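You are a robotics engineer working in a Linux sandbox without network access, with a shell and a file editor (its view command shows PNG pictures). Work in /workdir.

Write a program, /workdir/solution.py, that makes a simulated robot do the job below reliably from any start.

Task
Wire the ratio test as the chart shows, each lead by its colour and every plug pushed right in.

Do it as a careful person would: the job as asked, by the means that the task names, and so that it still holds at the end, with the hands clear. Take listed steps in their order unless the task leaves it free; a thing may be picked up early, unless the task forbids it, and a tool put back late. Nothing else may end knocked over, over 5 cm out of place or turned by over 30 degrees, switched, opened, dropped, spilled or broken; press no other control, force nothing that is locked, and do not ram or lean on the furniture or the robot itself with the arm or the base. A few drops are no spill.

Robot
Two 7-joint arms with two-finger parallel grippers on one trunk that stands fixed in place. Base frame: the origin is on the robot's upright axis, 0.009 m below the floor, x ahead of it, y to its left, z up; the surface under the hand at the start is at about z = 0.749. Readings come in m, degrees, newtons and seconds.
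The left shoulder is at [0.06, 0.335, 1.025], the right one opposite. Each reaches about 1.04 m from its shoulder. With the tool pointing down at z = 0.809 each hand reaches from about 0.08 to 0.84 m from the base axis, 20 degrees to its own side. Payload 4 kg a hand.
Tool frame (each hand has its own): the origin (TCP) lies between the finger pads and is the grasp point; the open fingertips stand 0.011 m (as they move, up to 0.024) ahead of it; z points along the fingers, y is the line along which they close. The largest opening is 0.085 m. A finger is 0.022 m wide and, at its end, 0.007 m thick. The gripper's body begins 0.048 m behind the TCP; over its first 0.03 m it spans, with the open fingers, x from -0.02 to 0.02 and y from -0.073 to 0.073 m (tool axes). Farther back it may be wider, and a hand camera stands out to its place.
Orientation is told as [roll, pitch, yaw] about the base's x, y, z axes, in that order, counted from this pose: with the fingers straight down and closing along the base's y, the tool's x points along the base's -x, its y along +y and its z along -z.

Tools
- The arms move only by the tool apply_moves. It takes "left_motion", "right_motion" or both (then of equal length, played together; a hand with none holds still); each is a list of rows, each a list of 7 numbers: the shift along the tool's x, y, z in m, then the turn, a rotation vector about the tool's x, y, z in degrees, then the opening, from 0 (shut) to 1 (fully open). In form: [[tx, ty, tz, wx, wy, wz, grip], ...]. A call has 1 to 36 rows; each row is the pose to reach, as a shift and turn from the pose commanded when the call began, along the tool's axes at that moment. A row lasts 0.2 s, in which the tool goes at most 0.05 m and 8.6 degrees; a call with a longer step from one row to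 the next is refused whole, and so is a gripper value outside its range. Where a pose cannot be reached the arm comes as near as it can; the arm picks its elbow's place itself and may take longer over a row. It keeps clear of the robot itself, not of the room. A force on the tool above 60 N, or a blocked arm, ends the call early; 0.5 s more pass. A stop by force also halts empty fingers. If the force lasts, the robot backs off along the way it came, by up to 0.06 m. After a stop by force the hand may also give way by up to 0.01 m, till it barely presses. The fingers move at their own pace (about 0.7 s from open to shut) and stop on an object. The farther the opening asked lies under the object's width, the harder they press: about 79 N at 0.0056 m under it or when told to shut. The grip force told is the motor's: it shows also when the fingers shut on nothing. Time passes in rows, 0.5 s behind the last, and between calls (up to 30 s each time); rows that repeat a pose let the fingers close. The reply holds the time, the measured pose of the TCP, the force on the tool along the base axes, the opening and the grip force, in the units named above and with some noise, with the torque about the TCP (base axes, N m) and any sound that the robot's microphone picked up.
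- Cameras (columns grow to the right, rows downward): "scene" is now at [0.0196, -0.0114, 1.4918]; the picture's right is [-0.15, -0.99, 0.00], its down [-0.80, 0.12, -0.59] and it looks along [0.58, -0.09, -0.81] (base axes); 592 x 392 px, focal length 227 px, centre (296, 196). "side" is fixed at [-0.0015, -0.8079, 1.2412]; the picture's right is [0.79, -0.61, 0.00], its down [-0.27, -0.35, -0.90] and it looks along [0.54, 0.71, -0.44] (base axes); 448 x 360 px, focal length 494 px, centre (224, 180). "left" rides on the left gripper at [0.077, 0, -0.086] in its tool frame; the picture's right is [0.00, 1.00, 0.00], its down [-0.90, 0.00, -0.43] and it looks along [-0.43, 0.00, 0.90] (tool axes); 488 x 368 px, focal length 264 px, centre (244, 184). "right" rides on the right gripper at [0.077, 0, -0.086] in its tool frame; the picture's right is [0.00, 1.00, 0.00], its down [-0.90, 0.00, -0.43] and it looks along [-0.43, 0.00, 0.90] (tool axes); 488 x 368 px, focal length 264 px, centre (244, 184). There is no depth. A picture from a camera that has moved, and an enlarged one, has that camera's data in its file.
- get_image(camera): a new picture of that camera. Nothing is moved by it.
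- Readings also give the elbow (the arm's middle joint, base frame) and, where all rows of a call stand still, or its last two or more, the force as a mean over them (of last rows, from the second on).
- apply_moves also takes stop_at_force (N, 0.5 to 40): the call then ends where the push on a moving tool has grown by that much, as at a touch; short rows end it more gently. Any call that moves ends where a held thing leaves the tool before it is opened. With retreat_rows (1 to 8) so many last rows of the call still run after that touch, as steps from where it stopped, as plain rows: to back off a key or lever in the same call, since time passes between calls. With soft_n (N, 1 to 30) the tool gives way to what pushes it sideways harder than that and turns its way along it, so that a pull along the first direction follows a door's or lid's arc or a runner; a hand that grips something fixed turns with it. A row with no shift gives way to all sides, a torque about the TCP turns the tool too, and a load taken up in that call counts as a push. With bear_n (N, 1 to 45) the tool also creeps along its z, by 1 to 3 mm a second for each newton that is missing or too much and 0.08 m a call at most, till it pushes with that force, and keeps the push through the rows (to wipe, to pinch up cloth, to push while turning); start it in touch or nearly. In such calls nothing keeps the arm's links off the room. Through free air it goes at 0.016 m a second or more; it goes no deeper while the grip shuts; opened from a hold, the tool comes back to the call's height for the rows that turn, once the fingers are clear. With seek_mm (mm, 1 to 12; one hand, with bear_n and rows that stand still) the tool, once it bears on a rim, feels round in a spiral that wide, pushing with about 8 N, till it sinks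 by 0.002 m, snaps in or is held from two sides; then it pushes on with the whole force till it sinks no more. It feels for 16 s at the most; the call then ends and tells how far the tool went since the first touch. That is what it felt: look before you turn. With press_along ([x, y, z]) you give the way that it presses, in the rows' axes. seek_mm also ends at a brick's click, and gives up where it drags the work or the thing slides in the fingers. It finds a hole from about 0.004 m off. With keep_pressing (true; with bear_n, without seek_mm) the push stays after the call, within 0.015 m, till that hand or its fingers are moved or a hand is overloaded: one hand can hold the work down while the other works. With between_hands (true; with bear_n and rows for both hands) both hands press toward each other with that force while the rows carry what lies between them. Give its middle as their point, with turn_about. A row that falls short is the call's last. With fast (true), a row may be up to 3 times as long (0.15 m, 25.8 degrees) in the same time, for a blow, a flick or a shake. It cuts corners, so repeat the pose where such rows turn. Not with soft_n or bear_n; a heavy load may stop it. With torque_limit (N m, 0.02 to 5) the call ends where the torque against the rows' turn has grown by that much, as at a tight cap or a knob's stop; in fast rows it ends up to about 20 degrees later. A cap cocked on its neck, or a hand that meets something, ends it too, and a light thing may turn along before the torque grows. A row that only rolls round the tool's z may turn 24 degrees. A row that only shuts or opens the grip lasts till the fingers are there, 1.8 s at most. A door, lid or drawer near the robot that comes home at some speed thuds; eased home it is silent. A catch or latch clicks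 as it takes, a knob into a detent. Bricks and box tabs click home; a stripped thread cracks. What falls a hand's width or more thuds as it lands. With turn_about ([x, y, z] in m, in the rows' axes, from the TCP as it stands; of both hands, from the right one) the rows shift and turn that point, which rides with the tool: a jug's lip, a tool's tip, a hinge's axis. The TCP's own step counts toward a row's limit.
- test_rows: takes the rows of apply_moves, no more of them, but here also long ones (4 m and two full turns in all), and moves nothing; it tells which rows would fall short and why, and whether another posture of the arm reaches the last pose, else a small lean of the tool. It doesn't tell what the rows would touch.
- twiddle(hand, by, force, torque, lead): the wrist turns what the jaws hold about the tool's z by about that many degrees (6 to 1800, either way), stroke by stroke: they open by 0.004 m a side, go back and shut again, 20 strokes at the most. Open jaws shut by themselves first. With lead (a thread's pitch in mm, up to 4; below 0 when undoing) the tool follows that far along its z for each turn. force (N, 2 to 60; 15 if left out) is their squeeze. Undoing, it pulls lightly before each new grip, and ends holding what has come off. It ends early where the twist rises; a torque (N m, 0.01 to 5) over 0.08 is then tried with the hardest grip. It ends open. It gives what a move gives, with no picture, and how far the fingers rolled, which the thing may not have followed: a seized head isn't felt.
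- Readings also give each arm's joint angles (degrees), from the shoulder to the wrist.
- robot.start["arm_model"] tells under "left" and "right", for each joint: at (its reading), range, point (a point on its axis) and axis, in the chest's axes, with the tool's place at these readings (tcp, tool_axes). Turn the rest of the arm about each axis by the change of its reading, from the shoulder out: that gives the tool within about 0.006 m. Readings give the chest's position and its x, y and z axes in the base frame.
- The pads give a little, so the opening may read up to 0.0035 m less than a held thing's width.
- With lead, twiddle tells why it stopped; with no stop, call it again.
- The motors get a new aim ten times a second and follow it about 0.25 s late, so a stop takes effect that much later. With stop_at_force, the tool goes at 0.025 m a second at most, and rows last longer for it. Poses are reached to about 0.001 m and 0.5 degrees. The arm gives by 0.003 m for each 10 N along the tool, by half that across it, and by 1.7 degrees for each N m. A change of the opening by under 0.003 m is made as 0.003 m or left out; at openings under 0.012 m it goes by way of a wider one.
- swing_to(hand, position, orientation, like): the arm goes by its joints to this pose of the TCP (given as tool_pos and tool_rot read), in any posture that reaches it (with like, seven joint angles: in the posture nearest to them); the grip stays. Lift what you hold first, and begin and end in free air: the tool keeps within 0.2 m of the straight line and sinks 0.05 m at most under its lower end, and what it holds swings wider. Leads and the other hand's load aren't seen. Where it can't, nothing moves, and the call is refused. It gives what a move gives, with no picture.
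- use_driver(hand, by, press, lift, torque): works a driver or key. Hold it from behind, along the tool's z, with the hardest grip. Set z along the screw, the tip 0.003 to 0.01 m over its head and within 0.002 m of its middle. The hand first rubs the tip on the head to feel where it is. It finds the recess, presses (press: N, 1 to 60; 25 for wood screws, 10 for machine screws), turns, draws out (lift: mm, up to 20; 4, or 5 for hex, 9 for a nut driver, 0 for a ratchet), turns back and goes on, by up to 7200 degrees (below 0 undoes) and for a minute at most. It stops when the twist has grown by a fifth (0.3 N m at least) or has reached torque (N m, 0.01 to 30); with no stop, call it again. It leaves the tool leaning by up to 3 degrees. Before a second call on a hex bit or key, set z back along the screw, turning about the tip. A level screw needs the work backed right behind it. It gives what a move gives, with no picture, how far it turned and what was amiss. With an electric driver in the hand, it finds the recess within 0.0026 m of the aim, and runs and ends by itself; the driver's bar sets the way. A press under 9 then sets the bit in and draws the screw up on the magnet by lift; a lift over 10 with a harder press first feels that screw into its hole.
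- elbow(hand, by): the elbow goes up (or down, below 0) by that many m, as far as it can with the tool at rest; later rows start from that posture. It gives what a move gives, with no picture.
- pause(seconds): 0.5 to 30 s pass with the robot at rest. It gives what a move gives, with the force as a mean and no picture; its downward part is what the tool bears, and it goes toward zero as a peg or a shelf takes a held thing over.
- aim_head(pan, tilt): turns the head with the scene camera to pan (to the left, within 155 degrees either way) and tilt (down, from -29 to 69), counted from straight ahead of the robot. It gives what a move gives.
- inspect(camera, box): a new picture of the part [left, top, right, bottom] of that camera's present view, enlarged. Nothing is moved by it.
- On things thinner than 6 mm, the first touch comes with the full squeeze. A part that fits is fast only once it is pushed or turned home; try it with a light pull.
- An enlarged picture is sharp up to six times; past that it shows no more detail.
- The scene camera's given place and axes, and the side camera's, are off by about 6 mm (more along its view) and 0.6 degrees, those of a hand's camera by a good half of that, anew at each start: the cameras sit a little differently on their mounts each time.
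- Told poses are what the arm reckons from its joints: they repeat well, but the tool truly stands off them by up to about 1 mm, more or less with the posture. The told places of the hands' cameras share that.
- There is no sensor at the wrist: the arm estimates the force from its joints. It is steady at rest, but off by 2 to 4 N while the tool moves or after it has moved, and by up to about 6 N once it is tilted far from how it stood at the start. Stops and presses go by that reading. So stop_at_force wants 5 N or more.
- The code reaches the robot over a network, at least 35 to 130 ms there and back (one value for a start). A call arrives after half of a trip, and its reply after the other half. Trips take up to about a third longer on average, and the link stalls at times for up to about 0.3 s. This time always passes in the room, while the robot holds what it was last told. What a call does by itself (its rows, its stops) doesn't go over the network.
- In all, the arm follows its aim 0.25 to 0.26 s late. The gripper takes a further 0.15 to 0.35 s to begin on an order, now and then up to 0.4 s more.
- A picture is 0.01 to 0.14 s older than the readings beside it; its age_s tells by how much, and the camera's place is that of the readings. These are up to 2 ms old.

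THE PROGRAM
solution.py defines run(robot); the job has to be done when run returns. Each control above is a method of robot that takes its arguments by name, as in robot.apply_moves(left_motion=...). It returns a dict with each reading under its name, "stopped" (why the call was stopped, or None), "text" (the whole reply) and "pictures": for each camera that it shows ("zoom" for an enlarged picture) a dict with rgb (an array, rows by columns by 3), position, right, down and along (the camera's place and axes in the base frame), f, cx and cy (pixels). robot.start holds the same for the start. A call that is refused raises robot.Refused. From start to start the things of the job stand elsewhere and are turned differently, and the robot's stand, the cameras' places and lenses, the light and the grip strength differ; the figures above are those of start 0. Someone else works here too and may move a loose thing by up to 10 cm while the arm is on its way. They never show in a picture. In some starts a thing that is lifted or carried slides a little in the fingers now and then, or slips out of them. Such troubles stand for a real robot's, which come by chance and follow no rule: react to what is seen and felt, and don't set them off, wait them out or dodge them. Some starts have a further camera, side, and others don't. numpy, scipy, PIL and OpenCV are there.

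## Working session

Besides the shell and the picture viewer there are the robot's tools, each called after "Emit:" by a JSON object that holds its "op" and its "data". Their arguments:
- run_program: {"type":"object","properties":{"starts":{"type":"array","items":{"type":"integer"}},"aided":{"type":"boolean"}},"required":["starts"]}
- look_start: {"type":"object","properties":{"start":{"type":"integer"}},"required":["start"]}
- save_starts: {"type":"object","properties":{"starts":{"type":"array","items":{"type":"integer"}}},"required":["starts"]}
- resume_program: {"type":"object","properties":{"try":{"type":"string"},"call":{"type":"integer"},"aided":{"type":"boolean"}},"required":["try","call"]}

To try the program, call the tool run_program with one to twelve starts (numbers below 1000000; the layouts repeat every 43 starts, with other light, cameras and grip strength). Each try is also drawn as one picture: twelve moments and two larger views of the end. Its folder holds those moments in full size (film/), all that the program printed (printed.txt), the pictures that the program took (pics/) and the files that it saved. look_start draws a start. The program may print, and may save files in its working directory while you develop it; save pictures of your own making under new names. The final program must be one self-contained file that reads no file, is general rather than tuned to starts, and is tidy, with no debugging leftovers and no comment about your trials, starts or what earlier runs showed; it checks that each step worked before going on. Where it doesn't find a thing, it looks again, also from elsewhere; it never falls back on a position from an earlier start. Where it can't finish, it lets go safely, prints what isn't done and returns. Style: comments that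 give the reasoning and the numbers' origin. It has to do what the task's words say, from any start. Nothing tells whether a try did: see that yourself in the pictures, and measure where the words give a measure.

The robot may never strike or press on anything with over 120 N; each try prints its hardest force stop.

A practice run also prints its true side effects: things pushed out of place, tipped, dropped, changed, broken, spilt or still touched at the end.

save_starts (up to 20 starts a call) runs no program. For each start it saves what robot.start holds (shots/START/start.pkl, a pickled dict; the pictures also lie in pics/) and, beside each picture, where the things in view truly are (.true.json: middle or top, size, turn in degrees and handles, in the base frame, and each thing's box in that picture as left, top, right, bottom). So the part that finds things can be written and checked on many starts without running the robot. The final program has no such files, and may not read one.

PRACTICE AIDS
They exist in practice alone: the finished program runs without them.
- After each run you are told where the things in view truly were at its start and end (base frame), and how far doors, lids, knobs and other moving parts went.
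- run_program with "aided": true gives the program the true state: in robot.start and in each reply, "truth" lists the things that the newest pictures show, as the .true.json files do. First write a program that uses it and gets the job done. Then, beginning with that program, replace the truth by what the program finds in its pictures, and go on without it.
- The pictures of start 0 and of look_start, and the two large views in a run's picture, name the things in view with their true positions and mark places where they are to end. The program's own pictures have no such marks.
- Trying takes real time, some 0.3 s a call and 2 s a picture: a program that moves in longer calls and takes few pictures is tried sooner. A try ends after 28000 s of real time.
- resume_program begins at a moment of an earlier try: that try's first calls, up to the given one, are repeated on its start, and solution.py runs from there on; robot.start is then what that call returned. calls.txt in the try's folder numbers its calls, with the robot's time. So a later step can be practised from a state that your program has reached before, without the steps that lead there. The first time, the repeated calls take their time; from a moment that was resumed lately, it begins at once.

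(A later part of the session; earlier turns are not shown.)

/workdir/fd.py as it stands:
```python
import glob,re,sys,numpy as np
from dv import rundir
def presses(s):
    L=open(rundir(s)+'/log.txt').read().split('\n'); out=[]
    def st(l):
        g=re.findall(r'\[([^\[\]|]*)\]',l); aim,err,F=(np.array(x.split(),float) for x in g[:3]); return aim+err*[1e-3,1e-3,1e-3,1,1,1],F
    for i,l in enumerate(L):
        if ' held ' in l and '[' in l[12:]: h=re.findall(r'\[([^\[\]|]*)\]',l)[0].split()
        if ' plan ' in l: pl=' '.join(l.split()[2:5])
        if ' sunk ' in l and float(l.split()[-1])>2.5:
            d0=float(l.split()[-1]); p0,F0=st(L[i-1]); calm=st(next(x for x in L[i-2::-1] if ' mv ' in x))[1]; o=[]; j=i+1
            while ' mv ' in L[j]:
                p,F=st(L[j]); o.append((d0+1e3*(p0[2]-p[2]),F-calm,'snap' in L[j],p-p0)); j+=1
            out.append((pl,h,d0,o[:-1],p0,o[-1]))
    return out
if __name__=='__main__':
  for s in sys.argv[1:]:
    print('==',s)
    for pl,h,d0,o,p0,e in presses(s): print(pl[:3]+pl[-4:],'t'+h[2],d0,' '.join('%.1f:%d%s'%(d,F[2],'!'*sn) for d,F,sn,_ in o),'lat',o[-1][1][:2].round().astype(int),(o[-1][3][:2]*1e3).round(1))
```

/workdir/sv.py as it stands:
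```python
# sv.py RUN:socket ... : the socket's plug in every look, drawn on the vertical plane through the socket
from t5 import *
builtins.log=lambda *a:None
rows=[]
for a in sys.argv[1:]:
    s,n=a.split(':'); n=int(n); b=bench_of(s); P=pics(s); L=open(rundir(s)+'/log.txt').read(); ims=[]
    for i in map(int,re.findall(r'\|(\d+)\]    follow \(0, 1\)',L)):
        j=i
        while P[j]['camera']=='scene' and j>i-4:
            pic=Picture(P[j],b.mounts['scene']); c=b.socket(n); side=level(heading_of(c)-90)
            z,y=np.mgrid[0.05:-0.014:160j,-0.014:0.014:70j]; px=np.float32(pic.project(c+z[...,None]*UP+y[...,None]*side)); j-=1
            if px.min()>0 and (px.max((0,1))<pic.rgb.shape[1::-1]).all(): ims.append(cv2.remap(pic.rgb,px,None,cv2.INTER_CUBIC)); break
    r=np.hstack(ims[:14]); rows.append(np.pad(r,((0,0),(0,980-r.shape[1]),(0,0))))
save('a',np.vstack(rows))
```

Emit:
{"op": "run_program", "data": {"starts": [51,43,57,59,60,61,62,63,64,65]}}

```text
start 51: the program ran to its end; ended at 1378 s after 958 calls; force stops 0; side effects: none; picture: runs/035_start51/film.png
truly, at the start (base frame, m): red lead middle [0.391, -0.095, 0.743]; red plug middle [0.349, 0.113, 0.744], turned 30.0 degrees; red plug middle [0.356, -0.31, 0.744], turned -179.0 degrees; black lead middle [0.263, 0.039, 0.741]; black plug middle [0.295, 0.246, 0.744], turned -27.0 degrees; black plug middle [0.261, -0.164, 0.744], turned -133.0 degrees; yellow lead middle [0.396, -0.088, 0.741]; yellow plug middle [0.456, 0.144, 0.745], turned -76.0 degrees; yellow plug middle [0.403, -0.314, 0.744], turned -144.0 degrees; blue lead middle [0.331, -0.072, 0.74]; blue plug middle [0.323, 0.128, 0.744], turned -17.0 degrees; blue plug middle [0.284, -0.255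, 0.744], turned -37.0 degrees; white lead middle [0.425, -0.024, 0.742]; white plug middle [0.408, 0.154, 0.745], turned -17.0 degrees; white plug middle [0.442, -0.205, 0.746], turned -103.0 degrees; standard transformer middle [0.554, 0.221, 0.788], turned -103.0 degrees
truly, at the end (base frame, m): red lead middle [0.514, 0.115, 0.84]; red plug middle [0.534, 0.247, 0.828], turned -31.0 degrees; red plug middle [0.52, 0.085, 0.818], turned -178.0 degrees; black lead middle [0.591, 0.111, 0.86]; black plug middle [0.524, 0.207, 0.828], turned -78.0 degrees; black plug middle [0.516, 0.044, 0.818], turned 155.0 degrees; yellow lead middle [0.517, -0.149, 0.857]; yellow plug middle [0.51, -0.015, 0.818], turned -13.0 degrees; yellow plug middle [0.514, -0.303, 0.828], turned -73.0 degrees; blue lead middle [0.511, -0.215, 0.848]; blue plug middle [0.491, -0.192, 0.818], turned -22.0 degrees; blue plug middle [0.524, -0.342, 0.828], turned 153.0 degrees; white lead middle [0.539, -0.116, 0.865]; white plug middle [0.506, -0.056, 0.818], turned -4.0 degrees; white plug middle [0.497, -0.152, 0.818], turned -57.0 degrees; rating plate middle [0.5, 0.697, 0.756], turned -89.0 degrees
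steps 13 again []

start 43: the program ran to its end; ended at 1531 s after 1096 calls; force stops 0; side effects: none; picture: runs/035_start43/film.png
truly, at the start (base frame, m): red lead middle [0.46, -0.194, 0.752]; red plug middle [0.543, 0.014, 0.755], turned 150.0 degrees; red plug middle [0.398, -0.41, 0.755], turned -19.0 degrees; black lead middle [0.417, -0.045, 0.751]; black plug middle [0.528, 0.144, 0.755], turned -27.0 degrees; black plug middle [0.369, -0.253, 0.755], turned -165.0 degrees; yellow lead middle [0.533, -0.073, 0.752]; yellow plug middle [0.651, 0.135, 0.755], turned 162.0 degrees; yellow plug middle [0.469, -0.302, 0.755], turned -3.0 degrees; blue lead middle [0.466, -0.111, 0.76]; blue plug middle [0.542, 0.097, 0.754], turned 161.0 degrees; blue plug middle [0.398, -0.324, 0.754], turned -16.0 degrees; white lead middle [0.524, -0.127, 0.751]; white plug middle [0.57, 0.058, 0.755], turned 2.0 degrees; white plug middle [0.483, -0.326, 0.755], turned 169.0 degrees; burden box middle [0.627, -0.276, 0.782], turned -94.0 degrees
truly, at the end (base frame, m): red lead middle [0.702, 0.053, 0.831]; red plug middle [0.74, 0.108, 0.837], turned 14.0 degrees; red plug middle [0.656, -0.016, 0.827], turned 19.0 degrees; black lead middle [0.726, -0.051, 0.854]; black plug middle [0.735, 0.068, 0.837], turned -163.0 degrees; black plug middle [0.652, -0.056, 0.827], turned 151.0 degrees; yellow lead middle [0.541, -0.282, 0.836]; yellow plug middle [0.645, -0.115, 0.828], turned 50.0 degrees; yellow plug middle [0.506, -0.39, 0.837], turned 131.0 degrees; blue lead middle [0.534, -0.399, 0.885]; blue plug middle [0.6, -0.295, 0.828], turned -143.0 degrees; blue plug middle [0.518, -0.428, 0.837], turned -42.0 degrees; white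 lead middle [0.637, -0.226, 0.934]; white plug middle [0.641, -0.154, 0.827], turned 11.0 degrees; white plug middle [0.603, -0.255, 0.827], turned 170.0 degrees; transformer under test middle [0.536, -0.402, 0.798], turned -73.0 degrees
steps 23 again [3, 9]

start 57: the program ran to its end; ended at 1518 s after 1063 calls; force stops 0; side effects: none; picture: runs/035_start57/film.png
truly, at the start (base frame, m): red lead middle [0.449, 0.143, 0.739]; red plug middle [0.398, 0.362, 0.742], turned -167.0 degrees; red plug middle [0.501, -0.077, 0.742], turned 13.0 degrees; black lead middle [0.296, 0.083, 0.739]; black plug middle [0.247, 0.271, 0.742], turned -118.0 degrees; black plug middle [0.32, -0.1, 0.742], turned -104.0 degrees; yellow lead middle [0.396, 0.035, 0.739]; yellow plug middle [0.372, 0.279, 0.742], turned 6.0 degrees; yellow plug middle [0.42, -0.209, 0.742], turned 6.0 degrees; blue lead middle [0.329, 0.091, 0.741]; blue plug middle [0.332, 0.295, 0.743], turned -107.0 degrees; blue plug middle [0.355, -0.12, 0.742], turned 8.0 degrees; white lead middle [0.433, 0.085, 0.739]; white plug middle [0.412, 0.283, 0.742], turned 1.0 degrees; white plug middle [0.456, -0.112, 0.742], turned -19.0 degrees; standard transformer middle [0.526, 0.374, 0.784], turned -61.0 degrees
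truly, at the end (base frame, m): red lead middle [0.533, 0.348, 0.897]; red plug middle [0.496, 0.38, 0.822], turned 49.0 degrees; red plug middle [0.484, 0.24, 0.813], turned 148.0 degrees; black lead middle [0.507, 0.234, 0.844]; black plug middle [0.515, 0.346, 0.822], turned 32.0 degrees; black plug middle [0.49, 0.202, 0.813], turned -166.0 degrees; yellow lead middle [0.599, 0.035, 0.885]; yellow plug middle [0.498, 0.145, 0.813], turned -5.0 degrees; yellow plug middle [0.58, -0.106, 0.822], turned -134.0 degrees; blue lead middle [0.547, -0.061, 0.928]; blue plug middle [0.552, -0.006, 0.813], turned 21.0 degrees; blue plug middle [0.586, -0.144, 0.822], turned -26.0 degrees; white lead middle [0.526, 0.124, 0.853]; white plug middle [0.548, 0.033, 0.813], turned -20.0 degrees; white plug middle [0.504, 0.106, 0.813], turned -157.0 degrees; rating plate middle [0.413, 0.853, 0.755], turned -81.0 degrees
steps 20 again [5]

start 59: the program ran to its end; ended at 1045 s after 747 calls; force stops 0; side effects: none; picture: runs/035_start59/film.png
truly, at the start (base frame, m): red lead middle [0.43, -0.116, 0.751]; red plug middle [0.435, 0.089, 0.754], turned -169.0 degrees; red plug middle [0.463, -0.321, 0.754], turned 32.0 degrees; black lead middle [0.365, 0.039, 0.75]; black plug middle [0.352, 0.236, 0.754], turned 29.0 degrees; black plug middle [0.378, -0.177, 0.754], turned -6.0 degrees; yellow lead middle [0.508, -0.006, 0.751]; yellow plug middle [0.529, 0.238, 0.754], turned -5.0 degrees; yellow plug middle [0.487, -0.251, 0.754], turned 175.0 degrees; blue lead middle [0.39, 0.03, 0.75]; blue plug middle [0.434, 0.228, 0.754], turned 159.0 degrees; blue plug middle [0.455, -0.172, 0.754], turned 18.0 degrees; white lead middle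 [0.491, 0.013, 0.751]; white plug middle [0.489, 0.211, 0.754], turned -179.0 degrees; white plug middle [0.549, -0.168, 0.753], turned 15.0 degrees; transformer under test middle [0.634, -0.306, 0.796], turned -99.0 degrees
truly, at the end (base frame, m): red lead middle [0.711, 0.167, 0.871]; red plug middle [0.644, 0.258, 0.834], turned -119.0 degrees; red plug middle [0.639, 0.104, 0.825], turned -154.0 degrees; black lead middle [0.704, 0.139, 0.921]; black plug middle [0.668, 0.227, 0.834], turned 45.0 degrees; black plug middle [0.636, 0.065, 0.825], turned -165.0 degrees; yellow lead middle [0.65, -0.118, 0.881]; yellow plug middle [0.63, 0.007, 0.825], turned 7.0 degrees; yellow plug middle [0.613, -0.283, 0.834], turned -136.0 degrees; blue lead middle [0.638, -0.264, 0.943]; blue plug middle [0.618, -0.172, 0.825], turned -43.0 degrees; blue plug middle [0.607, -0.322, 0.834], turned -150.0 degrees; white lead middle [0.643, -0.045, 0.868]; white plug middle [0.627, -0.032, 0.825], turned -13.0 degrees; white plug middle [0.626, -0.134, 0.825], turned 14.0 degrees; rating plate middle [0.599, 0.718, 0.766], turned -89.0 degrees
steps 10 again []

start 60: the program ran to its end; ended at 1052 s after 761 calls; force stops 0; side effects: none; picture: runs/035_start60/film.png
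truly, at the start (base frame, m): red lead middle [0.422, -0.022, 0.739]; red plug middle [0.422, 0.173, 0.743], turned -151.0 degrees; red plug middle [0.489, -0.221, 0.743], turned 30.0 degrees; black lead middle [0.382, 0.091, 0.74]; black plug middle [0.4, 0.309, 0.743], turned -11.0 degrees; black plug middle [0.448, -0.119, 0.743], turned 29.0 degrees; yellow lead middle [0.468, 0.055, 0.741]; yellow plug middle [0.438, 0.236, 0.743], turned -46.0 degrees; yellow plug middle [0.498, -0.129, 0.743], turned -75.0 degrees; blue lead middle [0.386, -0.018, 0.741]; blue plug middle [0.396, 0.206, 0.747], turned 167.0 degrees; blue plug middle [0.427, -0.236, 0.743], turned 19.0 degrees; white lead middle [0.525, 0.046, 0.739]; white plug middle [0.51, 0.252, 0.743], turned 4.0 degrees; white plug middle [0.54, -0.161, 0.743], turned 7.0 degrees; comparator middle [0.606, 0.102, 0.773], turned -81.0 degrees
truly, at the end (base frame, m): red lead middle [0.64, 0.256, 0.885]; red plug middle [0.589, 0.321, 0.827], turned 41.0 degrees; red plug middle [0.565, 0.168, 0.817], turned -152.0 degrees; black lead middle [0.648, 0.185, 0.882]; black plug middle [0.585, 0.28, 0.827], turned -19.0 degrees; black plug middle [0.571, 0.127, 0.817], turned -173.0 degrees; yellow lead middle [0.602, -0.086, 0.82]; yellow plug middle [0.58, 0.067, 0.817], turned -142.0 degrees; yellow plug middle [0.638, -0.199, 0.827], turned -169.0 degrees; blue lead middle [0.686, -0.182, 0.919]; blue plug middle [0.628, -0.091, 0.817], turned -35.0 degrees; blue plug middle [0.638, -0.24, 0.827], turned 142.0 degrees; white lead middle [0.664, -0.006, 0.841]; white plug middle [0.586, 0.026, 0.817], turned -118.0 degrees; white plug middle [0.623, -0.05, 0.817], turned 178.0 degrees; rating plate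 middle [0.491, 0.778, 0.754], turned -81.0 degrees
steps 10 again []

start 61: the program ran to its end; ended at 1245 s after 836 calls; force stops 0; side effects: none; picture: runs/035_start61/film.png
truly, at the start (base frame, m): red lead middle [0.403, -0.144, 0.737]; red plug middle [0.399, 0.082, 0.741], turned 1.0 degrees; red plug middle [0.408, -0.369, 0.741], turned 1.0 degrees; black lead middle [0.278, -0.045, 0.737]; black plug middle [0.259, 0.173, 0.741], turned 15.0 degrees; black plug middle [0.334, -0.222, 0.741], turned -114.0 degrees; yellow lead middle [0.415, -0.029, 0.739]; yellow plug middle [0.412, 0.215, 0.741], turned -174.0 degrees; yellow plug middle [0.439, -0.268, 0.741], turned 10.0 degrees; blue lead middle [0.325, -0.015, 0.737]; blue plug middle [0.362, 0.179, 0.741], turned -166.0 degrees; blue plug middle [0.369, -0.208, 0.741], turned 27.0 degrees; white lead middle [0.45, -0.165, 0.737]; white plug middle [0.461, 0.017, 0.741], turned 179.0 degrees; white plug middle [0.488, -0.354, 0.741], turned 7.0 degrees; standard transformer middle [0.543, 0.19, 0.783], turned -73.0 degrees
truly, at the end (base frame, m): red lead middle [0.539, 0.095, 0.844]; red plug middle [0.514, 0.202, 0.821], turned 45.0 degrees; red plug middle [0.543, 0.071, 0.812], turned -164.0 degrees; black lead middle [0.517, 0.126, 0.815]; black plug middle [0.525, 0.165, 0.821], turned -5.0 degrees; black plug middle [0.546, 0.032, 0.812], turned -153.0 degrees; yellow lead middle [0.603, -0.149, 0.884]; yellow plug middle [0.551, -0.025, 0.812], turned -4.0 degrees; yellow plug middle [0.583, -0.316, 0.821], turned 12.0 degrees; blue lead middle [0.621, -0.27, 0.887]; blue plug middle [0.53, -0.209, 0.812], turned 10.0 degrees; blue plug middle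 [0.59, -0.355, 0.821], turned -55.0 degrees; white lead middle [0.563, -0.14, 0.844]; white plug middle [0.554, -0.064, 0.812], turned -77.0 degrees; white plug middle [0.497, -0.187, 0.812], turned 40.0 degrees; rating plate middle [0.506, 0.689, 0.753], turned -86.0 degrees
steps 14 again []

start 62: the program ran to its end; ended at 1319 s after 906 calls; force stops 0; side effects: none; picture: runs/035_start62/film.png
truly, at the start (base frame, m): red lead middle [0.35, -0.018, 0.752]; red plug middle [0.36, 0.199, 0.756], turned -27.0 degrees; red plug middle [0.346, -0.237, 0.756], turned -20.0 degrees; black lead middle [0.287, 0.15, 0.754]; black plug middle [0.255, 0.368, 0.756], turned 23.0 degrees; black plug middle [0.258, -0.07, 0.756], turned 171.0 degrees; yellow lead middle [0.391, -0.082, 0.752]; yellow plug middle [0.375, 0.147, 0.756], turned -18.0 degrees; yellow plug middle [0.428, -0.301, 0.756], turned -144.0 degrees; blue lead middle [0.309, 0.014, 0.754]; blue plug middle [0.232, 0.21, 0.756], turned 5.0 degrees; blue plug middle [0.304, -0.202, 0.756], turned -22.0 degrees; white lead middle [0.443, 0.032, 0.752]; white plug middle [0.402, 0.227, 0.756], turned 4.0 degrees; white plug middle [0.475, -0.165, 0.756], turned 1.0 degrees; standard transformer middle [0.507, 0.306, 0.798], turned -78.0 degrees
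truly, at the end (base frame, m): red lead middle [0.516, 0.214, 0.857]; red plug middle [0.48, 0.32, 0.836], turned 66.0 degrees; red plug middle [0.516, 0.179, 0.826], turned -165.0 degrees; black lead middle [0.534, 0.221, 0.863]; black plug middle [0.488, 0.282, 0.836], turned -69.0 degrees; black plug middle [0.52, 0.141, 0.826], turned -173.0 degrees; yellow lead middle [0.615, -0.057, 0.881]; yellow plug middle [0.586, -0.19, 0.836], turned -8.0 degrees; yellow plug middle [0.525, 0.083, 0.826], turned 44.0 degrees; blue lead middle [0.55, -0.19, 0.866]; blue plug middle [0.531, -0.086, 0.827], turned 67.0 degrees; blue plug middle [0.576, -0.228, 0.836], turned 135.0 degrees; white lead middle [0.541, 0.042, 0.853]; white plug middle [0.529, 0.044, 0.826], turned 24.0 degrees; white plug middle [0.526, -0.047, 0.826], turned 22.0 degrees; resistor board middle [0.5, -0.737, 0.757], turned -88.0 degrees
steps 15 again []

start 63: the program ran to its end; ended at 1736 s after 1205 calls; force stops 0; side effects: none; picture: runs/035_start63/film.png
truly, at the start (base frame, m): red lead middle [0.378, 0.153, 0.749]; red plug middle [0.381, 0.376, 0.752], turned 179.0 degrees; red plug middle [0.357, -0.068, 0.752], turned -13.0 degrees; black lead middle [0.239, 0.023, 0.74]; black plug middle [0.276, 0.224, 0.752], turned -167.0 degrees; black plug middle [0.292, -0.135, 0.752], turned 81.0 degrees; yellow lead middle [0.396, 0.004, 0.749]; yellow plug middle [0.402, 0.248, 0.752], turned 2.0 degrees; yellow plug middle [0.398, -0.242, 0.752], turned -179.0 degrees; blue lead middle [0.331, 0.082, 0.748]; blue plug middle [0.304, 0.297, 0.752], turned 18.0 degrees; blue plug middle [0.316, -0.126, 0.752], turned -149.0 degrees; white lead middle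 [0.42, -0.013, 0.75]; white plug middle [0.442, 0.19, 0.752], turned 0.0 degrees; white plug middle [0.427, -0.196, 0.752], turned -93.0 degrees; standard transformer middle [0.562, 0.346, 0.795], turned -70.0 degrees
truly, at the end (base frame, m): red lead middle [0.564, 0.262, 0.85]; red plug middle [0.532, 0.356, 0.833], turned -68.0 degrees; red plug middle [0.536, 0.209, 0.824], turned -175.0 degrees; black lead middle [0.532, 0.295, 0.851]; black plug middle [0.546, 0.319, 0.833], turned 22.0 degrees; black plug middle [0.531, 0.169, 0.824], turned -141.0 degrees; yellow lead middle [0.53, -0.06, 0.847]; yellow plug middle [0.523, 0.111, 0.824], turned 176.0 degrees; yellow plug middle [0.512, -0.159, 0.833], turned 142.0 degrees; blue lead middle [0.531, -0.153, 0.871]; blue plug middle [0.549, -0.057, 0.828], turned 169.0 degrees; blue plug middle [0.509, -0.199, 0.837], turned 142.0 degrees; white lead middle [0.541, -0.019, 0.847]; white plug middle [0.518, 0.071, 0.824], turned 66.0 degrees; white plug middle [0.548, -0.017, 0.824], turned 142.0 degrees; resistor board middle [0.533, -0.706, 0.753], turned -87.0 degrees
steps 26 again [6, 2]

start 64: the program ran to its end; ended at 1106 s after 775 calls; force stops 0; side effects: none; picture: runs/035_start64/film.png
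truly, at the start (base frame, m): red lead middle [0.44, -0.036, 0.736]; red plug middle [0.399, 0.146, 0.739], turned -64.0 degrees; red plug middle [0.458, -0.227, 0.738], turned -29.0 degrees; black lead middle [0.369, -0.054, 0.735]; black plug middle [0.356, 0.168, 0.738], turned 5.0 degrees; black plug middle [0.393, -0.264, 0.738], turned -145.0 degrees; yellow lead middle [0.48, 0.143, 0.736]; yellow plug middle [0.362, 0.326, 0.738], turned -105.0 degrees; yellow plug middle [0.56, -0.079, 0.737], turned 5.0 degrees; blue lead middle [0.38, 0.058, 0.734]; blue plug middle [0.353, 0.283, 0.738], turned 7.0 degrees; blue plug middle [0.409, -0.167, 0.738], turned 7.0 degrees; white lead middle [0.455, -0.032, 0.737]; white plug middle [0.515, 0.128, 0.738], turned 132.0 degrees; white plug middle [0.551, -0.189, 0.737], turned 48.0 degrees; standard transformer middle [0.566, 0.319, 0.781], turned -82.0 degrees
truly, at the end (base frame, m): red lead middle [0.569, 0.213, 0.838]; red plug middle [0.539, 0.335, 0.82], turned 69.0 degrees; red plug middle [0.567, 0.18, 0.81], turned -152.0 degrees; black lead middle [0.616, 0.233, 0.901]; black plug middle [0.544, 0.296, 0.82], turned 18.0 degrees; black plug middle [0.574, 0.14, 0.81], turned -169.0 degrees; yellow lead middle [0.606, -0.053, 0.836]; yellow plug middle [0.643, -0.203, 0.82], turned 44.0 degrees; yellow plug middle [0.585, 0.082, 0.81], turned -137.0 degrees; blue lead middle [0.713, -0.182, 0.904]; blue plug middle [0.652, -0.087, 0.811], turned -10.0 degrees; blue plug middle [0.659, -0.239, 0.82], turned -135.0 degrees; white lead middle [0.63, 0.029, 0.911]; white plug middle [0.592, 0.043, 0.81], turned 158.0 degrees; white plug middle [0.64, -0.049, 0.81], turned -143.0 degrees; rating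 plate middle [0.525, 0.795, 0.751], turned -84.0 degrees
steps 10 again []

start 65: the program ran to its end; ended at 1109 s after 782 calls; force stops 0; side effects: none; picture: runs/035_start65/film.png
truly, at the start (base frame, m): red lead middle [0.368, -0.046, 0.741]; red plug middle [0.402, 0.177, 0.745], turned -37.0 degrees; red plug middle [0.367, -0.268, 0.745], turned -16.0 degrees; black lead middle [0.36, 0.055, 0.741]; black plug middle [0.428, 0.256, 0.745], turned -16.0 degrees; black plug middle [0.305, -0.147, 0.745], turned -169.0 degrees; yellow lead middle [0.416, -0.109, 0.741]; yellow plug middle [0.444, 0.137, 0.745], turned -6.0 degrees; yellow plug middle [0.388, -0.354, 0.745], turned -7.0 degrees; blue lead middle [0.301, -0.036, 0.742]; blue plug middle [0.345, 0.155, 0.745], turned 5.0 degrees; blue plug middle [0.291, -0.227, 0.745], turned -133.0 degrees; white lead middle [0.414, -0.067, 0.742]; white plug middle [0.474, 0.09, 0.745], turned -170.0 degrees; white plug middle [0.452, -0.213, 0.745], turned 50.0 degrees; transformer under test middle [0.525, -0.319, 0.789], turned -93.0 degrees
truly, at the end (base frame, m): red lead middle [0.621, 0.123, 0.893]; red plug middle [0.565, 0.222, 0.828], turned -103.0 degrees; red plug middle [0.546, 0.064, 0.819], turned -158.0 degrees; black lead middle [0.621, 0.106, 0.888]; black plug middle [0.555, 0.182, 0.828], turned -55.0 degrees; black plug middle [0.547, 0.023, 0.819], turned -177.0 degrees; yellow lead middle [0.543, -0.181, 0.85]; yellow plug middle [0.55, -0.037, 0.819], turned -13.0 degrees; yellow plug middle [0.501, -0.297, 0.828], turned 159.0 degrees; blue lead middle [0.491, -0.314, 0.839]; blue plug middle [0.532, -0.217, 0.822], turned -61.0 degrees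; blue plug middle [0.498, -0.338, 0.828], turned -66.0 degrees; white lead middle [0.54, -0.18, 0.844]; white plug middle [0.552, -0.078, 0.818], turned -46.0 degrees; white plug middle [0.536, -0.176, 0.818], turned 170.0 degrees; resistor board middle [0.43, -0.841, 0.746], turned -97.0 degrees
steps 12 again []
```

```bash
cd /workdir && python3 sm.py 035_start63:0:30 035_start65:0:30 | cut -c1-260; grep rise runs/035_start63/log.txt | tail -10 | cut -c14- | tr '\n' ';'; grep rise runs/035_start65/log.txt | tail -10 | cut -c14- | tr '\n' ';'; sed -i 's/ims\[:14\]/ims[:28]/; s/980-r/1960-r/' sv.py; python3 sv.py 035_start63:7 035_start63:9 035_start65:7
```

```text
== 035_start63 26
0 113|25 white 6 r -0.0 [0.42 -0.19] [143 -15 0.] 2 n[-0 -0] 0 0.82 t0.6/121 h[1,2,0] @-0.6 h[0,2,0] sunk 10.5 home 16.1! gave 0.1
1 168|32 white 5 l -14.7 [0.46 0.18] [274 0 12.] 1 n[1 -0] -1 0.68 t-0.9/121 lay [ -0.03 0.05 -30. ]
2 193|37 white 5 l -20.0 [0.43 0.2] [272 -15 0.] 1 n[1 0] -1 0.73 t0.2/121 h[1,2,-2] @-0.0 h[1,2,-2] sunk 10.1 home 16.3! gave -0.1
3 248|44 yellow 8 Hr 8.0 [0.4 -0.23] [92 -15 0.] -19 n[-0 -1] 0 0.72 t0.3/124 hoist [ 0.39 -0.36] h[0,3,-4] @1.5 h[2,3,-3] sunk 10.3 home 15.9! gave -0.1
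4 324|51 yellow 4 r -22.0 [0.43 -0.37] [35 -15 0.] 25 n[-0 -1] 0 0.78 t0.5/115 h[0,3,-9] @0.4 h[1,3,-9] sunk 9.4 home 16.0! gave 0.1
5 384|58 red 2 l 1.0 [0.34 -0.1] [8 -15 0.] 25 n[2 0] 0 0.8 t-0.2/124 h[0,2,-3] @1.0 h[1,2,-3] sunk 10.1 home 16.3! gave 0.1
6 441|65 red 0 l -17.8 [0.39 0.22] [327 0 0.] 44 n[-1 -1] -8 0.78 t0.1/112 h[2,1,8] @-2.5 h[0,-1,8] sunk 10.0 home 16.1! gave 0.1
7 497|72 black 3 Hl 7.0 [0.29 -0.13] [166 -15 0.] 17 n[0 0] 0 0.77 t-0.0/112 hoist [0.29 0.04] h[0,2,-4] @0.6 h[0,2,-4] sunk 10.2 home 15.7! gave 0.0
8 568|79 black None l -12.7 [0.23 -0.03] [274 0 0.] False n[1 3] -2 1.0 t-0.4/ !!the fingers shut on nothing
9 593|84 black None l -10.9 [0.23 -0.07] [273 0 0.] False n[1 3] -2 1.0 t-0.4/ !!the fingers shut on nothing
10 618|89 black None l -8.9 [0.24 -0.11] [274 0 0.] False n[1 2] 0 1.0 t-0.5/ !!the fingers shut on nothing
11 644|94 black None r -4.7 [0.23 0.09] [93 0 0.] False n[1 -2] 1 1.0 t0.4/ !!the fingers shut on nothing
12 670|99 black None r -1.9 [0.22 0.13] [93 0 0.] False n[1 -2] 0 1.0 t0.4/ !!the fingers shut on nothing
13 698|104 black None l -2.2 [0.24 -0.14] [273 0 0.] False n[1 2] 0 1.0 t-0.4/ !!the fingers shut on nothing
14 724|109 black None l 4.1 [0.24 -0.11] [274 0 0.] False n[1 2] -1 1.0 t-0.7/ !!the fingers shut on nothing
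15 750|114 black None l 6.6 [0.23 -0.07] [273 0 0.] False n[1 3] -2 1.0 t-0.5/ !!the fingers shut on nothing
16 775|119 blue 9 Hr 7.0 [0.31 -0.12] [123 -15 0.] -27 n[1 -0] 0 0.84 t0.5/124 hoist [ 0.31 -0.08] h[1,2,-2] @2.9 h[4,4,-1] sunk 11.9 home 18.3! gave 0.4
17 843|126 blue 7 r -21.8 [0.38 -0.03] [359 -15 0.] 2 n[-1 0] -1 0.78 t0.4/112 h[0,3,0] -ring-pin @-1.1 h[-1,3,1] -ring-pin sweep 0 h[-1,3,1] -ring-pin @0.2 h[-1,3,0] -ring-pin sweep -90 h[-1,3,0] -pin @0.3 h[-1,3,0] -pin sunk 0.2 sunk 0.3 sunk 4.2 home 14.0! 
18 928|137 black None r 7.4 [0.22 0.19] [92 0 0.] False n[2 -2] 0 1.0 t0.6/ !!the fingers shut on nothing
19 956|142 black None r 9.5 [0.28 0.19] [-171 0 0.] False n[3 -7] -4 1.0 aloft t0.5/007 !!the fingers shut on nothing
20 984|147 black None l 12.8 [0.24 -0.14] [273 0 0.] False n[1 2] 1 1.0 t-0.4/ !!the fingers shut on nothing
21 1010|152 black None r 13.9 [0.33 0.2] [15 0 0.] False n[-1 -3] 7 1.0 t0.5/029 lay [0.05 0.08 0. ]
22 1042|157 black 1 r 7.8 [0.23 0.21] [-143 0 0.] False n[0 -1] -2 0.56 t0.8/112 lay [ 0.08 -0.12 0. ]
23 1072|162 black 1 l 4.0 [0.3 0.09] [45 -15 0.] 36 n[1 -0] 0 0.67 t0.0/124 h[0,2,-2] @0.3 h[0,2,-3] sunk 10.1 home 16.7! gave 0.2
24 1136|169 white 6 Pl 0.3 [-10 75.] twist holds gave 0.0
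25 1183|173 red 2 Pl 1.6 [17 58.] !!the fingers don't get round 
== 035_start65 12
0 107|25 white 6 r -0.0 [0.45 -0.21] [148 -15 0.] -21 n[-1 0] 0 0.7 t-0.1/124 h[0,2,0] @0.0 h[0,2,-1] sunk 11.0 home 16.5! gave 0.2
1 162|32 white 5 l -13.2 [0.44 0.02] [262 0 0.] -22 n[0 0] 0 0.7 t3.1/116 lay [-0.04 0.02 0. ]
2 190|37 white 5 l -19.3 [0.4 0.03] [278 -15 0.] -22 n[-0 -0] -1 0.72 t-0.3/116 h[0,2,0] @-0.6 h[-1,1,0] sunk 10.9 home 16.6! gave 0.2
3 250|44 yellow 4 l 1.0 [0.44 0.13] [262 -15 0.] -14 n[-0 -0] 0 0.7 t-0.6/124 h[0,2,-3] @0.2 h[0,2,-3] sunk 10.5 home 16.6! gave 0.1
4 305|51 yellow 8 r -17.9 [0.39 -0.29] [64 -15 -4.] -43 n[2 2] 3 0.76 t-0.2/116 h[0,2,-5] @2.8 h[3,4,-4] sunk 10.5 home 16.6! gave 0.2
5 360|58 red 2 r 1.0 [0.37 -0.26] [75 -15 0.] 18 n[1 -0] 0 0.78 t-0.2/124 h[-1,2,-3] @0.5 h[0,3,-2] sunk 11.0 home 16.6! gave 0.2
6 420|65 red 0 l -17.1 [0.39 0.15] [324 0 0.] -46 n[-1 -1] -4 0.78 t-0.2/116 lay [-0.03 0.03 0. ]
7 445|70 red 0 l -20.0 [0.37 0.17] [328 -15 0.] -46 n[1 -0] 0 0.79 t-0.6/124 h[0,2,-1] @-1.2 h[-1,1,-1] sunk 10.7 home 16.9! gave 0.1
8 497|77 black 3 Hr 7.0 [0.3 -0.14] [101 -15 0.] 10 n[0 0] 0 0.74 t-0.2/124 hoist [ 0.34 -0.07] h[0,2,-3] @0.4 h[0,3,-3] sunk 10.4 home 16.6! gave 0.1
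9 568|84 black 1 l -22.0 [0.39 0.02] [38 -15 0.] 18 n[-0 0] 4 0.78 t-0.6/12 h[0,2,0] -pin @-1.2 h[-1,-4,15] -pin sunk 11.0 home 16.3! gave 0.0
10 624|91 blue 7 Hl 7.0 [0.35 0.16] [275 -15 0.] -37 n[1 -0] 0 0.81 t-0.6/116 hoist [ 0.35 -0.08] h[0,2,-2] -ring @0.2 h[0,2,-2] sunk 10.4 home 16.3! gave 1.1
11 697|98 blue 9 r -22.0 [0.33 -0.16] [287 -15 0.] 45 n[1 -0] -1 0.75 t-0.3/116 h[0,2,-2] @0.8 h[0,3,-2] sunk 11.1 home 16.3! gave 1.6 twist out sweep 0 h[-1,3,-5] @0.3 h[-1,4,-4] sunk 11.7 home 16.3! gave 0.1
 rise 6 0.0 3 3; rise 5 0.6 9 10; rise 8 0.8 13 15; rise 4 0.2 6 7; rise 2 1.4 9 12; rise 0 -0.2 11 11; rise 3 1.2 5 9; rise 9 1.4 5 9; rise 7 0.6 7 8; rise 1 0.0 5 5;rise 6 0.4 7 8;rise 5 0.2 7 7;rise 4 0.0 5 5;rise 8 0.4 18 18;rise 2 -0.2 6 6;rise 0 0.0 5 5;rise 3 0.0 4 4;rise 1 0.0 2 2;rise 7 0.2 4 5;rise 9 0.0 0 0;
```

View /workdir/v/a.png

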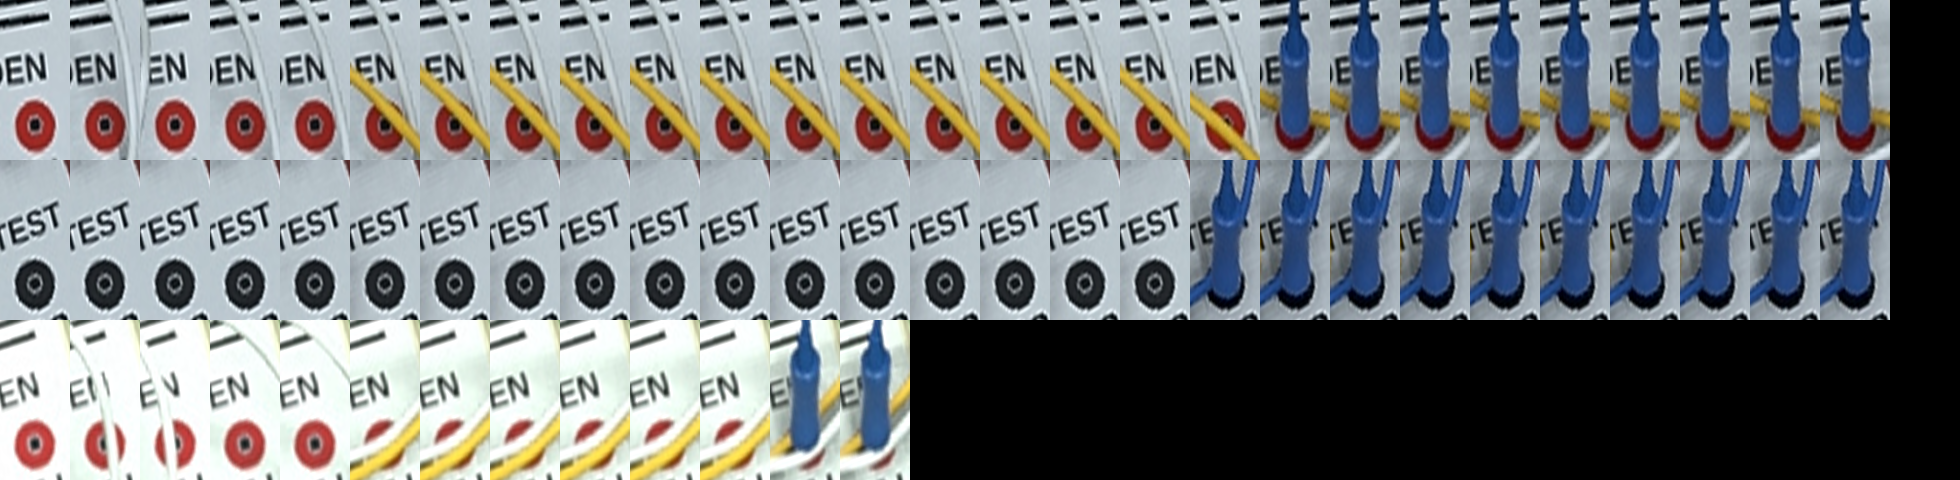

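```bash
cd /workdir && cat runs/03[45]_*/log.txt | grep -o "gave .*" | awk '{printf "%.1f\n",$2+0.001}' | sort -n | uniq -c | awk '{printf "%s:%s ",$2,$1}'; echo; grep -H "gave" runs/03[45]_*/log.txt | awk '$4>0.25' | sed 's/runs.//; s/.log.txt//; s/ *NOTE//' | tr '\n' ';'; echo; python3 sm.py 035_start63:17:18 | cut -c250-; python3 fd.py 035_start63 035_start65 | grep "^blu"; cat gv.py; python3 sm.py 035_start43 035_start57 035_start61 035_start62 035_start51| cut -c1-230
```

```text
-0.1:7 0.0:42 0.1:97 0.2:33 0.3:8 0.4:6 0.5:1 0.6:1 0.7:2 1.1:1 1.3:1 1.6:1 2.1:1 
034_start52:[155|28] gave 0.3;034_start52:[393|56] gave 2.1;034_start52:[516|70] gave 0.3;034_start52:[692|91] gave 0.4;034_start54:[220|35] gave 1.3;034_start56:[220|53] gave 0.4;034_start58:[251|42] gave 0.3;034_start58:[489|70] gave 0.4;035_start43:[139|28] gave 0.6;035_start43:[490|76] gave 0.3;035_start43:[843|116] gave 0.4;035_start51:[318|49] gave 0.3;035_start51:[615|81] gave 0.7;035_start57:[158|31] gave 0.4;035_start57:[572|83] gave 0.3;035_start57:[649|90] gave 0.3;035_start61:[267|42] gave 0.3;035_start62:[761|100] gave 0.7;035_start63:[829|122] gave 0.4;035_start63:[913|133] gave 0.5;035_start65:[682|94] gave 1.1;035_start65:[744|101] gave 1.6;

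home 14.0! gave 0.5
blu9 Hr t-1.1 11.9 13.8:9 15.6:15 17.4:19! 18.3:29 lat [0 0] [ 0.1 -0.4]
blu 7 r t0.3 4.2 3.8:8 4.3:17 3.8:23 6.3:24 6.1:31 14.4:23! 13.8:32 14.5:40 lat [ 0 -2] [6.8 0. ]
blu7 Hl t-2.3 10.4 11.2:8 12.5:13 12.6:17 13.5:22 14.2:21 14.7:24 16.9:27! 17.5:33 lat [-4  3] [ 2.2 -1.9]
blu 9 r t-2.5 11.1 11.8:11 13.5:16 14.2:24 16.3:29! 15.7:40 lat [-3 -2] [-0.6 -0.1]
blu 9 r t-4.5 11.7 12.6:10 16.2:10! 16.0:22 16.6:32 lat [-2 -4] [-0.2  0.2]
from fd import *
for s in sys.argv[1:]:
  L=open(rundir(s)+'/log.txt').read().split('\n')
  def st(l):
    g=re.findall(r'\[([^\[\]|]*)\]',l); aim,err,F=(np.array(x.split(),float) for x in g[:3]); return aim+err*[1e-3,1e-3,1e-3,1,1,1],F,int(l.split()[3])
  for i,l in enumerate(L):
    if 'NOTE gave' in l:
        M=[st(x) for x in L[max(i-24,0):i] if ' mv ' in x]; k=max(j for j,m in enumerate(M) if m[2]==4); z=M[k][0][2]
        print(' '.join('%s%.1f:%d'%({14:'r',4:'f',5:'u'}.get(n,''),(z-p[2])*1e3,F[2]) for p,F,n in M[max(0,k-3):]))
== 035_start43 23
1 152|32 red 2 Hr 8.0 [0.4 -0.4] [72 -15 0.] 2 n[1 -1] -1 0.82 t-0.5/124 !!the held thing left the tool
2 174|37 red 0 Hl 8.9 [0.54 0.01] [240 -15 0.] -7 n[-0 -2] 0 0.84 t-0.7/124 hoist [0.59 0.28] stopped (left hand): the held thing left the tool; the commanded pose is now the measured one
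3 200|42 red 0 Hl 9.4 [0.55 0.02] [244 -15 0.] -7 n[-8 -0] 8 0.76 t-0.7/116 lay [-0.04 0.03 0. ]
6 353|61 blue 7 r -19.7 [0.49 -0.19] [302 -15 8.] -28 n[2 -1] -1 0.9 t2.7/124 lay [-0.06 -0.01 0. ]
11 631|94 yellow 4 r -22.0 [0.36 -0.52] [340 -15 0.] -6 n[4 -3] 1 0.75 t-0.6/116 the right hand or its lead is caught lay [0. 0.02 0. ]
15 855|120 black 3 Pr 0.0 [-6 75.] twist out sweep 0 h[1,-1,-2] @-1.4 h[0,-2,-3] sunk 10.4 home 16.8! gave 0.1
16 908|126 blue 9 Pl 0.7 [-57 75.] twist out sweep 0 h[-5,0,-16] -ring !!the left hand didn't get whe
17 949|131 blue 9 r -17.1 [0.42 -0.41] [338 0 0.] 34 !!there is no room for the fin
18 962|136 blue 9 r -10.1 [0.42 -0.41] [338 0 0.] 34 !!there is no room for the fin
19 975|141 blue None Rr -10.9 [0.47 -0.44] [-72 0 30.] False rake 1.5 rake -0.1
20 997|145 blue 9 r -7.6 [0.45 -0.41] [230 -15 12.] 26 n[-1 1] -16 0.71 t11.2/ !!the fingers shut on nothing
21 1019|150 blue None Rr -1.9 [0.47 -0.44] [-73 0 30.] False rake 1.3 rake 1.3
== 035_start57 20
1 173|35 white 6 l -14.6 [0.41 0.25] [274 0 16.] -3 n[1 1] 1 0.66 t-1.1/116 lay [-0.06 -0.07 0. ]
5 382|61 blue 7 l 4.2 [0.33 0.29] [241 0 0.] -11 n[-0 -1] -1 0.76 t-0.1/12 lay [ 0.04 -0.09 0. ]
10 664|94 black 1 r -17.8 [0.31 0.24] [125 0 0.] 45 n[0 2] 1 0.66 t-0.2/112 lay [ 0. -0.04 -30. ]
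11 695|99 black 1 r -15.8 [0.31 0.2] [127 0 0.] 45 n[0 2] 0 0.7 t-0.0/112 lay [ 0. -0.02 -30. ]
12 725|104 black 1 r -13.8 [0.31 0.18] [127 0 0.] 45 n[0 1] 0 0.66 t-0.0/112 lay [ -0.02 -0.01 -30. ]
13 756|109 black 1 r -11.8 [0.29 0.16] [138 0 0.] 45 n[-0 1] -1 0.73 t-0.0/112 lay [ 0.02 -0.02 -30. ]
14 785|114 black 1 r -9.8 [0.3 0.14] [133 0 0.] 45 n[1 1] 0 0.69 t-0.1/112 lay [ 0.02 0.01 -30. ]
15 815|119 black 1 r -7.8 [0.32 0.16] [126 0 0.] 45 n[0 1] 1 0.65 t-0.1/112 lay [0.02 0.01 0. ]
17 900|131 red 2 l -21.0 [0.37 0.62] [261 -15 0.] 33 n[-1 -0] 0 0.43 t-0.4/112 h[12,-4,-4] the plug has slid too far in the fingers lay [ 0. -0.03 0. ]
19 1020|144 white 5 Pl 0.3 [9 75.] twist holds gave -0.1
== 035_start61 14
4 336|53 white 6 r -0.0 [0.49 -0.35] [98 -15 0.] -23 n[-0 1] 0 0.84 t-0.8/12 h[0,1,-2] @5.9 h[6,4,-1] sunk 4.9 there is no plug between the fingers
7 512|74 black 1 l 1.0 [0.33 -0.22] [152 -15 0.] 17 n[1 -0] 1 0.77 t-0.5/12 stopped (left hand): the held thing left the tool; the commanded pose is now the measured one
8 543|79 black 3 r 4.9 [0.33 -0.26] [119 0 0.] 13 n[0 1] -2 0.66 t-1.0/12 lay [0.06 0. 0. ]
11 681|98 white 5 Hr 15.0 [0.47 -0.01] [298 0 12.] -3 n[0 -1] 0 0.69 t-1.5/116 lay [-0.08 0. 0. ]
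== 035_start62 15
1 172|32 white None Rl -12.0 [0.49 -0.12] [-83 0 30.] False rake 7.6 rake 7.2
2 200|36 white None Rl -9.1 [0.49 -0.08] [-83 0 30.] False rake 1.0 rake 0.8
3 226|40 white 6 r -9.2 [0.39 -0.13] [73 0 0.] -1 n[-0 -1] 0 0.77 t3.4/116 lay [ 0.02 -0.02 30. ]
8 507|73 yellow 4 r -22.0 [0.43 -0.29] [45 -15 0.] 21 n[-0 -1] -3 0.76 t-0.0/112 stopped (right hand): the held thing left the tool; the commanded pose is now the measured one
11 672|92 black None l -12.9 [0.39 -0.02] [234 0 0.] False n[-1 3] 3 1.0 t-0.8/02 lay [0.02 0.09 0. ]
== 035_start51 13
1 187|34 blue 9 l -17.8 [0.3 -0.27] [-150 0 0.] False n[0 -1] 0 0.82 t-0.2/118 lay [0.02 0.16 0. ]
8 630|85 white 6 l -22.0 [0.41 0.02] [270 -15 0.] -34 n[0 1] -1 0.7 t-0.5/122 h[0,2,-3] @-0.3 h[0,2,-3] sunk 1.6 sunk 0.3 sunk 0.2 sweep 0 h[12,-4,0] the plug has slid too far in the fingers lay [-0.02 0.02 0. ]
9 703|93 white 6 l -20.0 [0.39 0.04] [267 -15 0.] -34 n[0 0] -1 0.76 t-0.4/122 h[10,-3,2] the plug has slid too far in the fingers lay [-0.02 0. 0. ]
```

```bash
cd /workdir && python3 sm.py 035_start43:0:1 035_start43:14:15 && grep -E "^\[(12[4-9]|13[0-9])\|" runs/035_start43/log.txt | sed 's/  */ /g; s/\[ */[/g' | cut -c1-130; grep "rise [39]" runs/035_start43/log.txt | head -2; python3 sv.py 035_start43:3 035_start43:9
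```

```text
== 035_start43 23
0 92|25 black 3 r 1.0 [0.37 -0.25] [105 -15 0.] -6 n[2 -0] -1 0.72 t-0.5/124 h[-1,2,-3] -ring @0.2 h[0,2,-3] sunk 10.8 home 15.8! gave 0.6
== 035_start43 23
14 795|113 red 0 l -22.0 [0.43 -0.11] [26 -15 0.] -7 n[1 0] 0 0.81 t-0.7/116 h[-2,2,-2] @0.5 h[-1,2,-2] sunk 10.3 home 16.1! gave 0.4
[124|28] mv r 11 [0.65 -0.055 0.837 -5.784 77.901 -0.147] err [-0.5 0.5 2.7 -0. 0.4 0.1] F [-1.9 -3.7 3.7] 0.012 [68 66 27 112 -60
[124|28] sunk 10.8
[125|28] mv r 2 [0.649 -0.054 0.835 -5.792 78.3 -0.081] err [0.2 -0.1 4. -0.1 -0.1 -0.2] F [-4.2 -5.5 9.8] 0.012 [68 66 27 112 -60
[126|28] mv r 2 [0.649 -0.054 0.83 -5.713 78.397 0.124] err [0.7 0.2 7.4 -0.3 0.4 -0.3] F [-7. -5.9 15.9] 0.012 [68 66 27 111 -60 
[127|28] mv r 2 [0.648 -0.055 0.826 -5.518 77.897 0.179] err [1.9 0.1 9.8 -0.2 0.7 0.1] F [-5.4 -4.6 17.9] 0.012 [68 67 27 112 -59
[128|28] mv r 2 [0.647 -0.055 0.821 -5.584 77.594 -0.159] err [2.9 0.2 12.6 -0.2 1.2 0. ] F [-3.8 -4.2 20.6] 0.012 [68 67 27 111 -
[129|28] mv r 2 [0.646 -0.055 0.817 -5.587 77.094 -0.124] err [3.4 0.1 17. -0.2 1.6 0.3] F [-3.3 -5.2 26.6] 0.012 [68 67 26 111 -6
[130|28] mv r 2 [0.646 -0.055 0.812 -5.558 76.692 -0.42 ] err [3.9 0.3 21.5 -0.2 2.1 0.5] F [-4.7 -5.9 31.9] 0.012 [68 67 27 111 -
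[131|28] mv r 5 [0.65 -0.054 0.834 -5.806 78.8 0.058] err [0.1 -0.1 0.5 -0.1 -0.2 -0.2] F [-1.8 -4.1 4.3] 0.012 [68 67 27 111 -60 
[131|28] home 15.8 True
[132|28] mv r 4 [0.65 -0.054 0.834 -5.884 78.601 -0.158] err [0.1 0.2 -1. -0.1 0. 0. ] F [-1.7 -3.6 2.1] 0.0208 [68 67 27 111 -60 
[133|28] mv r 4 [0.65 -0.054 0.833 -5.984 78.601 -0.158] err [0. -0.2 0.1 0.1 0. -0.1] F [-1.7 -4. 2.1] 0.012 [68 67 27 111 -60 -5
[134|28] mv r 2 [0.65 -0.055 0.829 -5.876 78.602 -0.237] err [-0.2 0. 4.4 -0.1 0.3 0.1] F [-3.9 -4.6 8.1] 0.012 [68 67 27 111 -60 
[135|28] mv r 2 [0.649 -0.055 0.825 -5.766 78.304 -0.34 ] err [0.4 0.4 8.4 0.1 0.6 0.1] F [-4.9 -4.6 13.8] 0.012 [68 67 27 111 -60
[136|28] mv r 2 [0.649 -0.055 0.82 -5.963 78.005 -0.365] err [0.7 0.4 12.1 -0.2 1.3 0.3] F [-4.3 -3.6 18.3] 0.012 [68 68 27 111 -6
[137|28] mv r 2 [0.648 -0.055 0.816 -5.648 77.307 -0.509] err [1.3 0.4 16.7 -0.1 1.8 0.5] F [-5.6 -4.6 25.5] 0.012 [68 68 27 111 -
[138|28] mv r 2 [0.648 -0.055 0.811 -5.729 76.809 -0.69 ] err [2. 0.7 21. -0.3 2.5 0.4] F [-6.2 -5.5 30.5] 0.012 [68 68 27 111 -61
[139|28] mv r 5 [0.65 -0.054 0.832 -6.077 79.303 -0.241] err [0.1 0.1 0.9 -0.1 -0.1 0.1] F [-2. -4.4 4.2] 0.012 [68 68 27 111 -61 
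[139|28] NOTE gave 0.6
[855|120]    rise 3 1.8 7 10
[855|120]    rise 9 2.2 17 17
```

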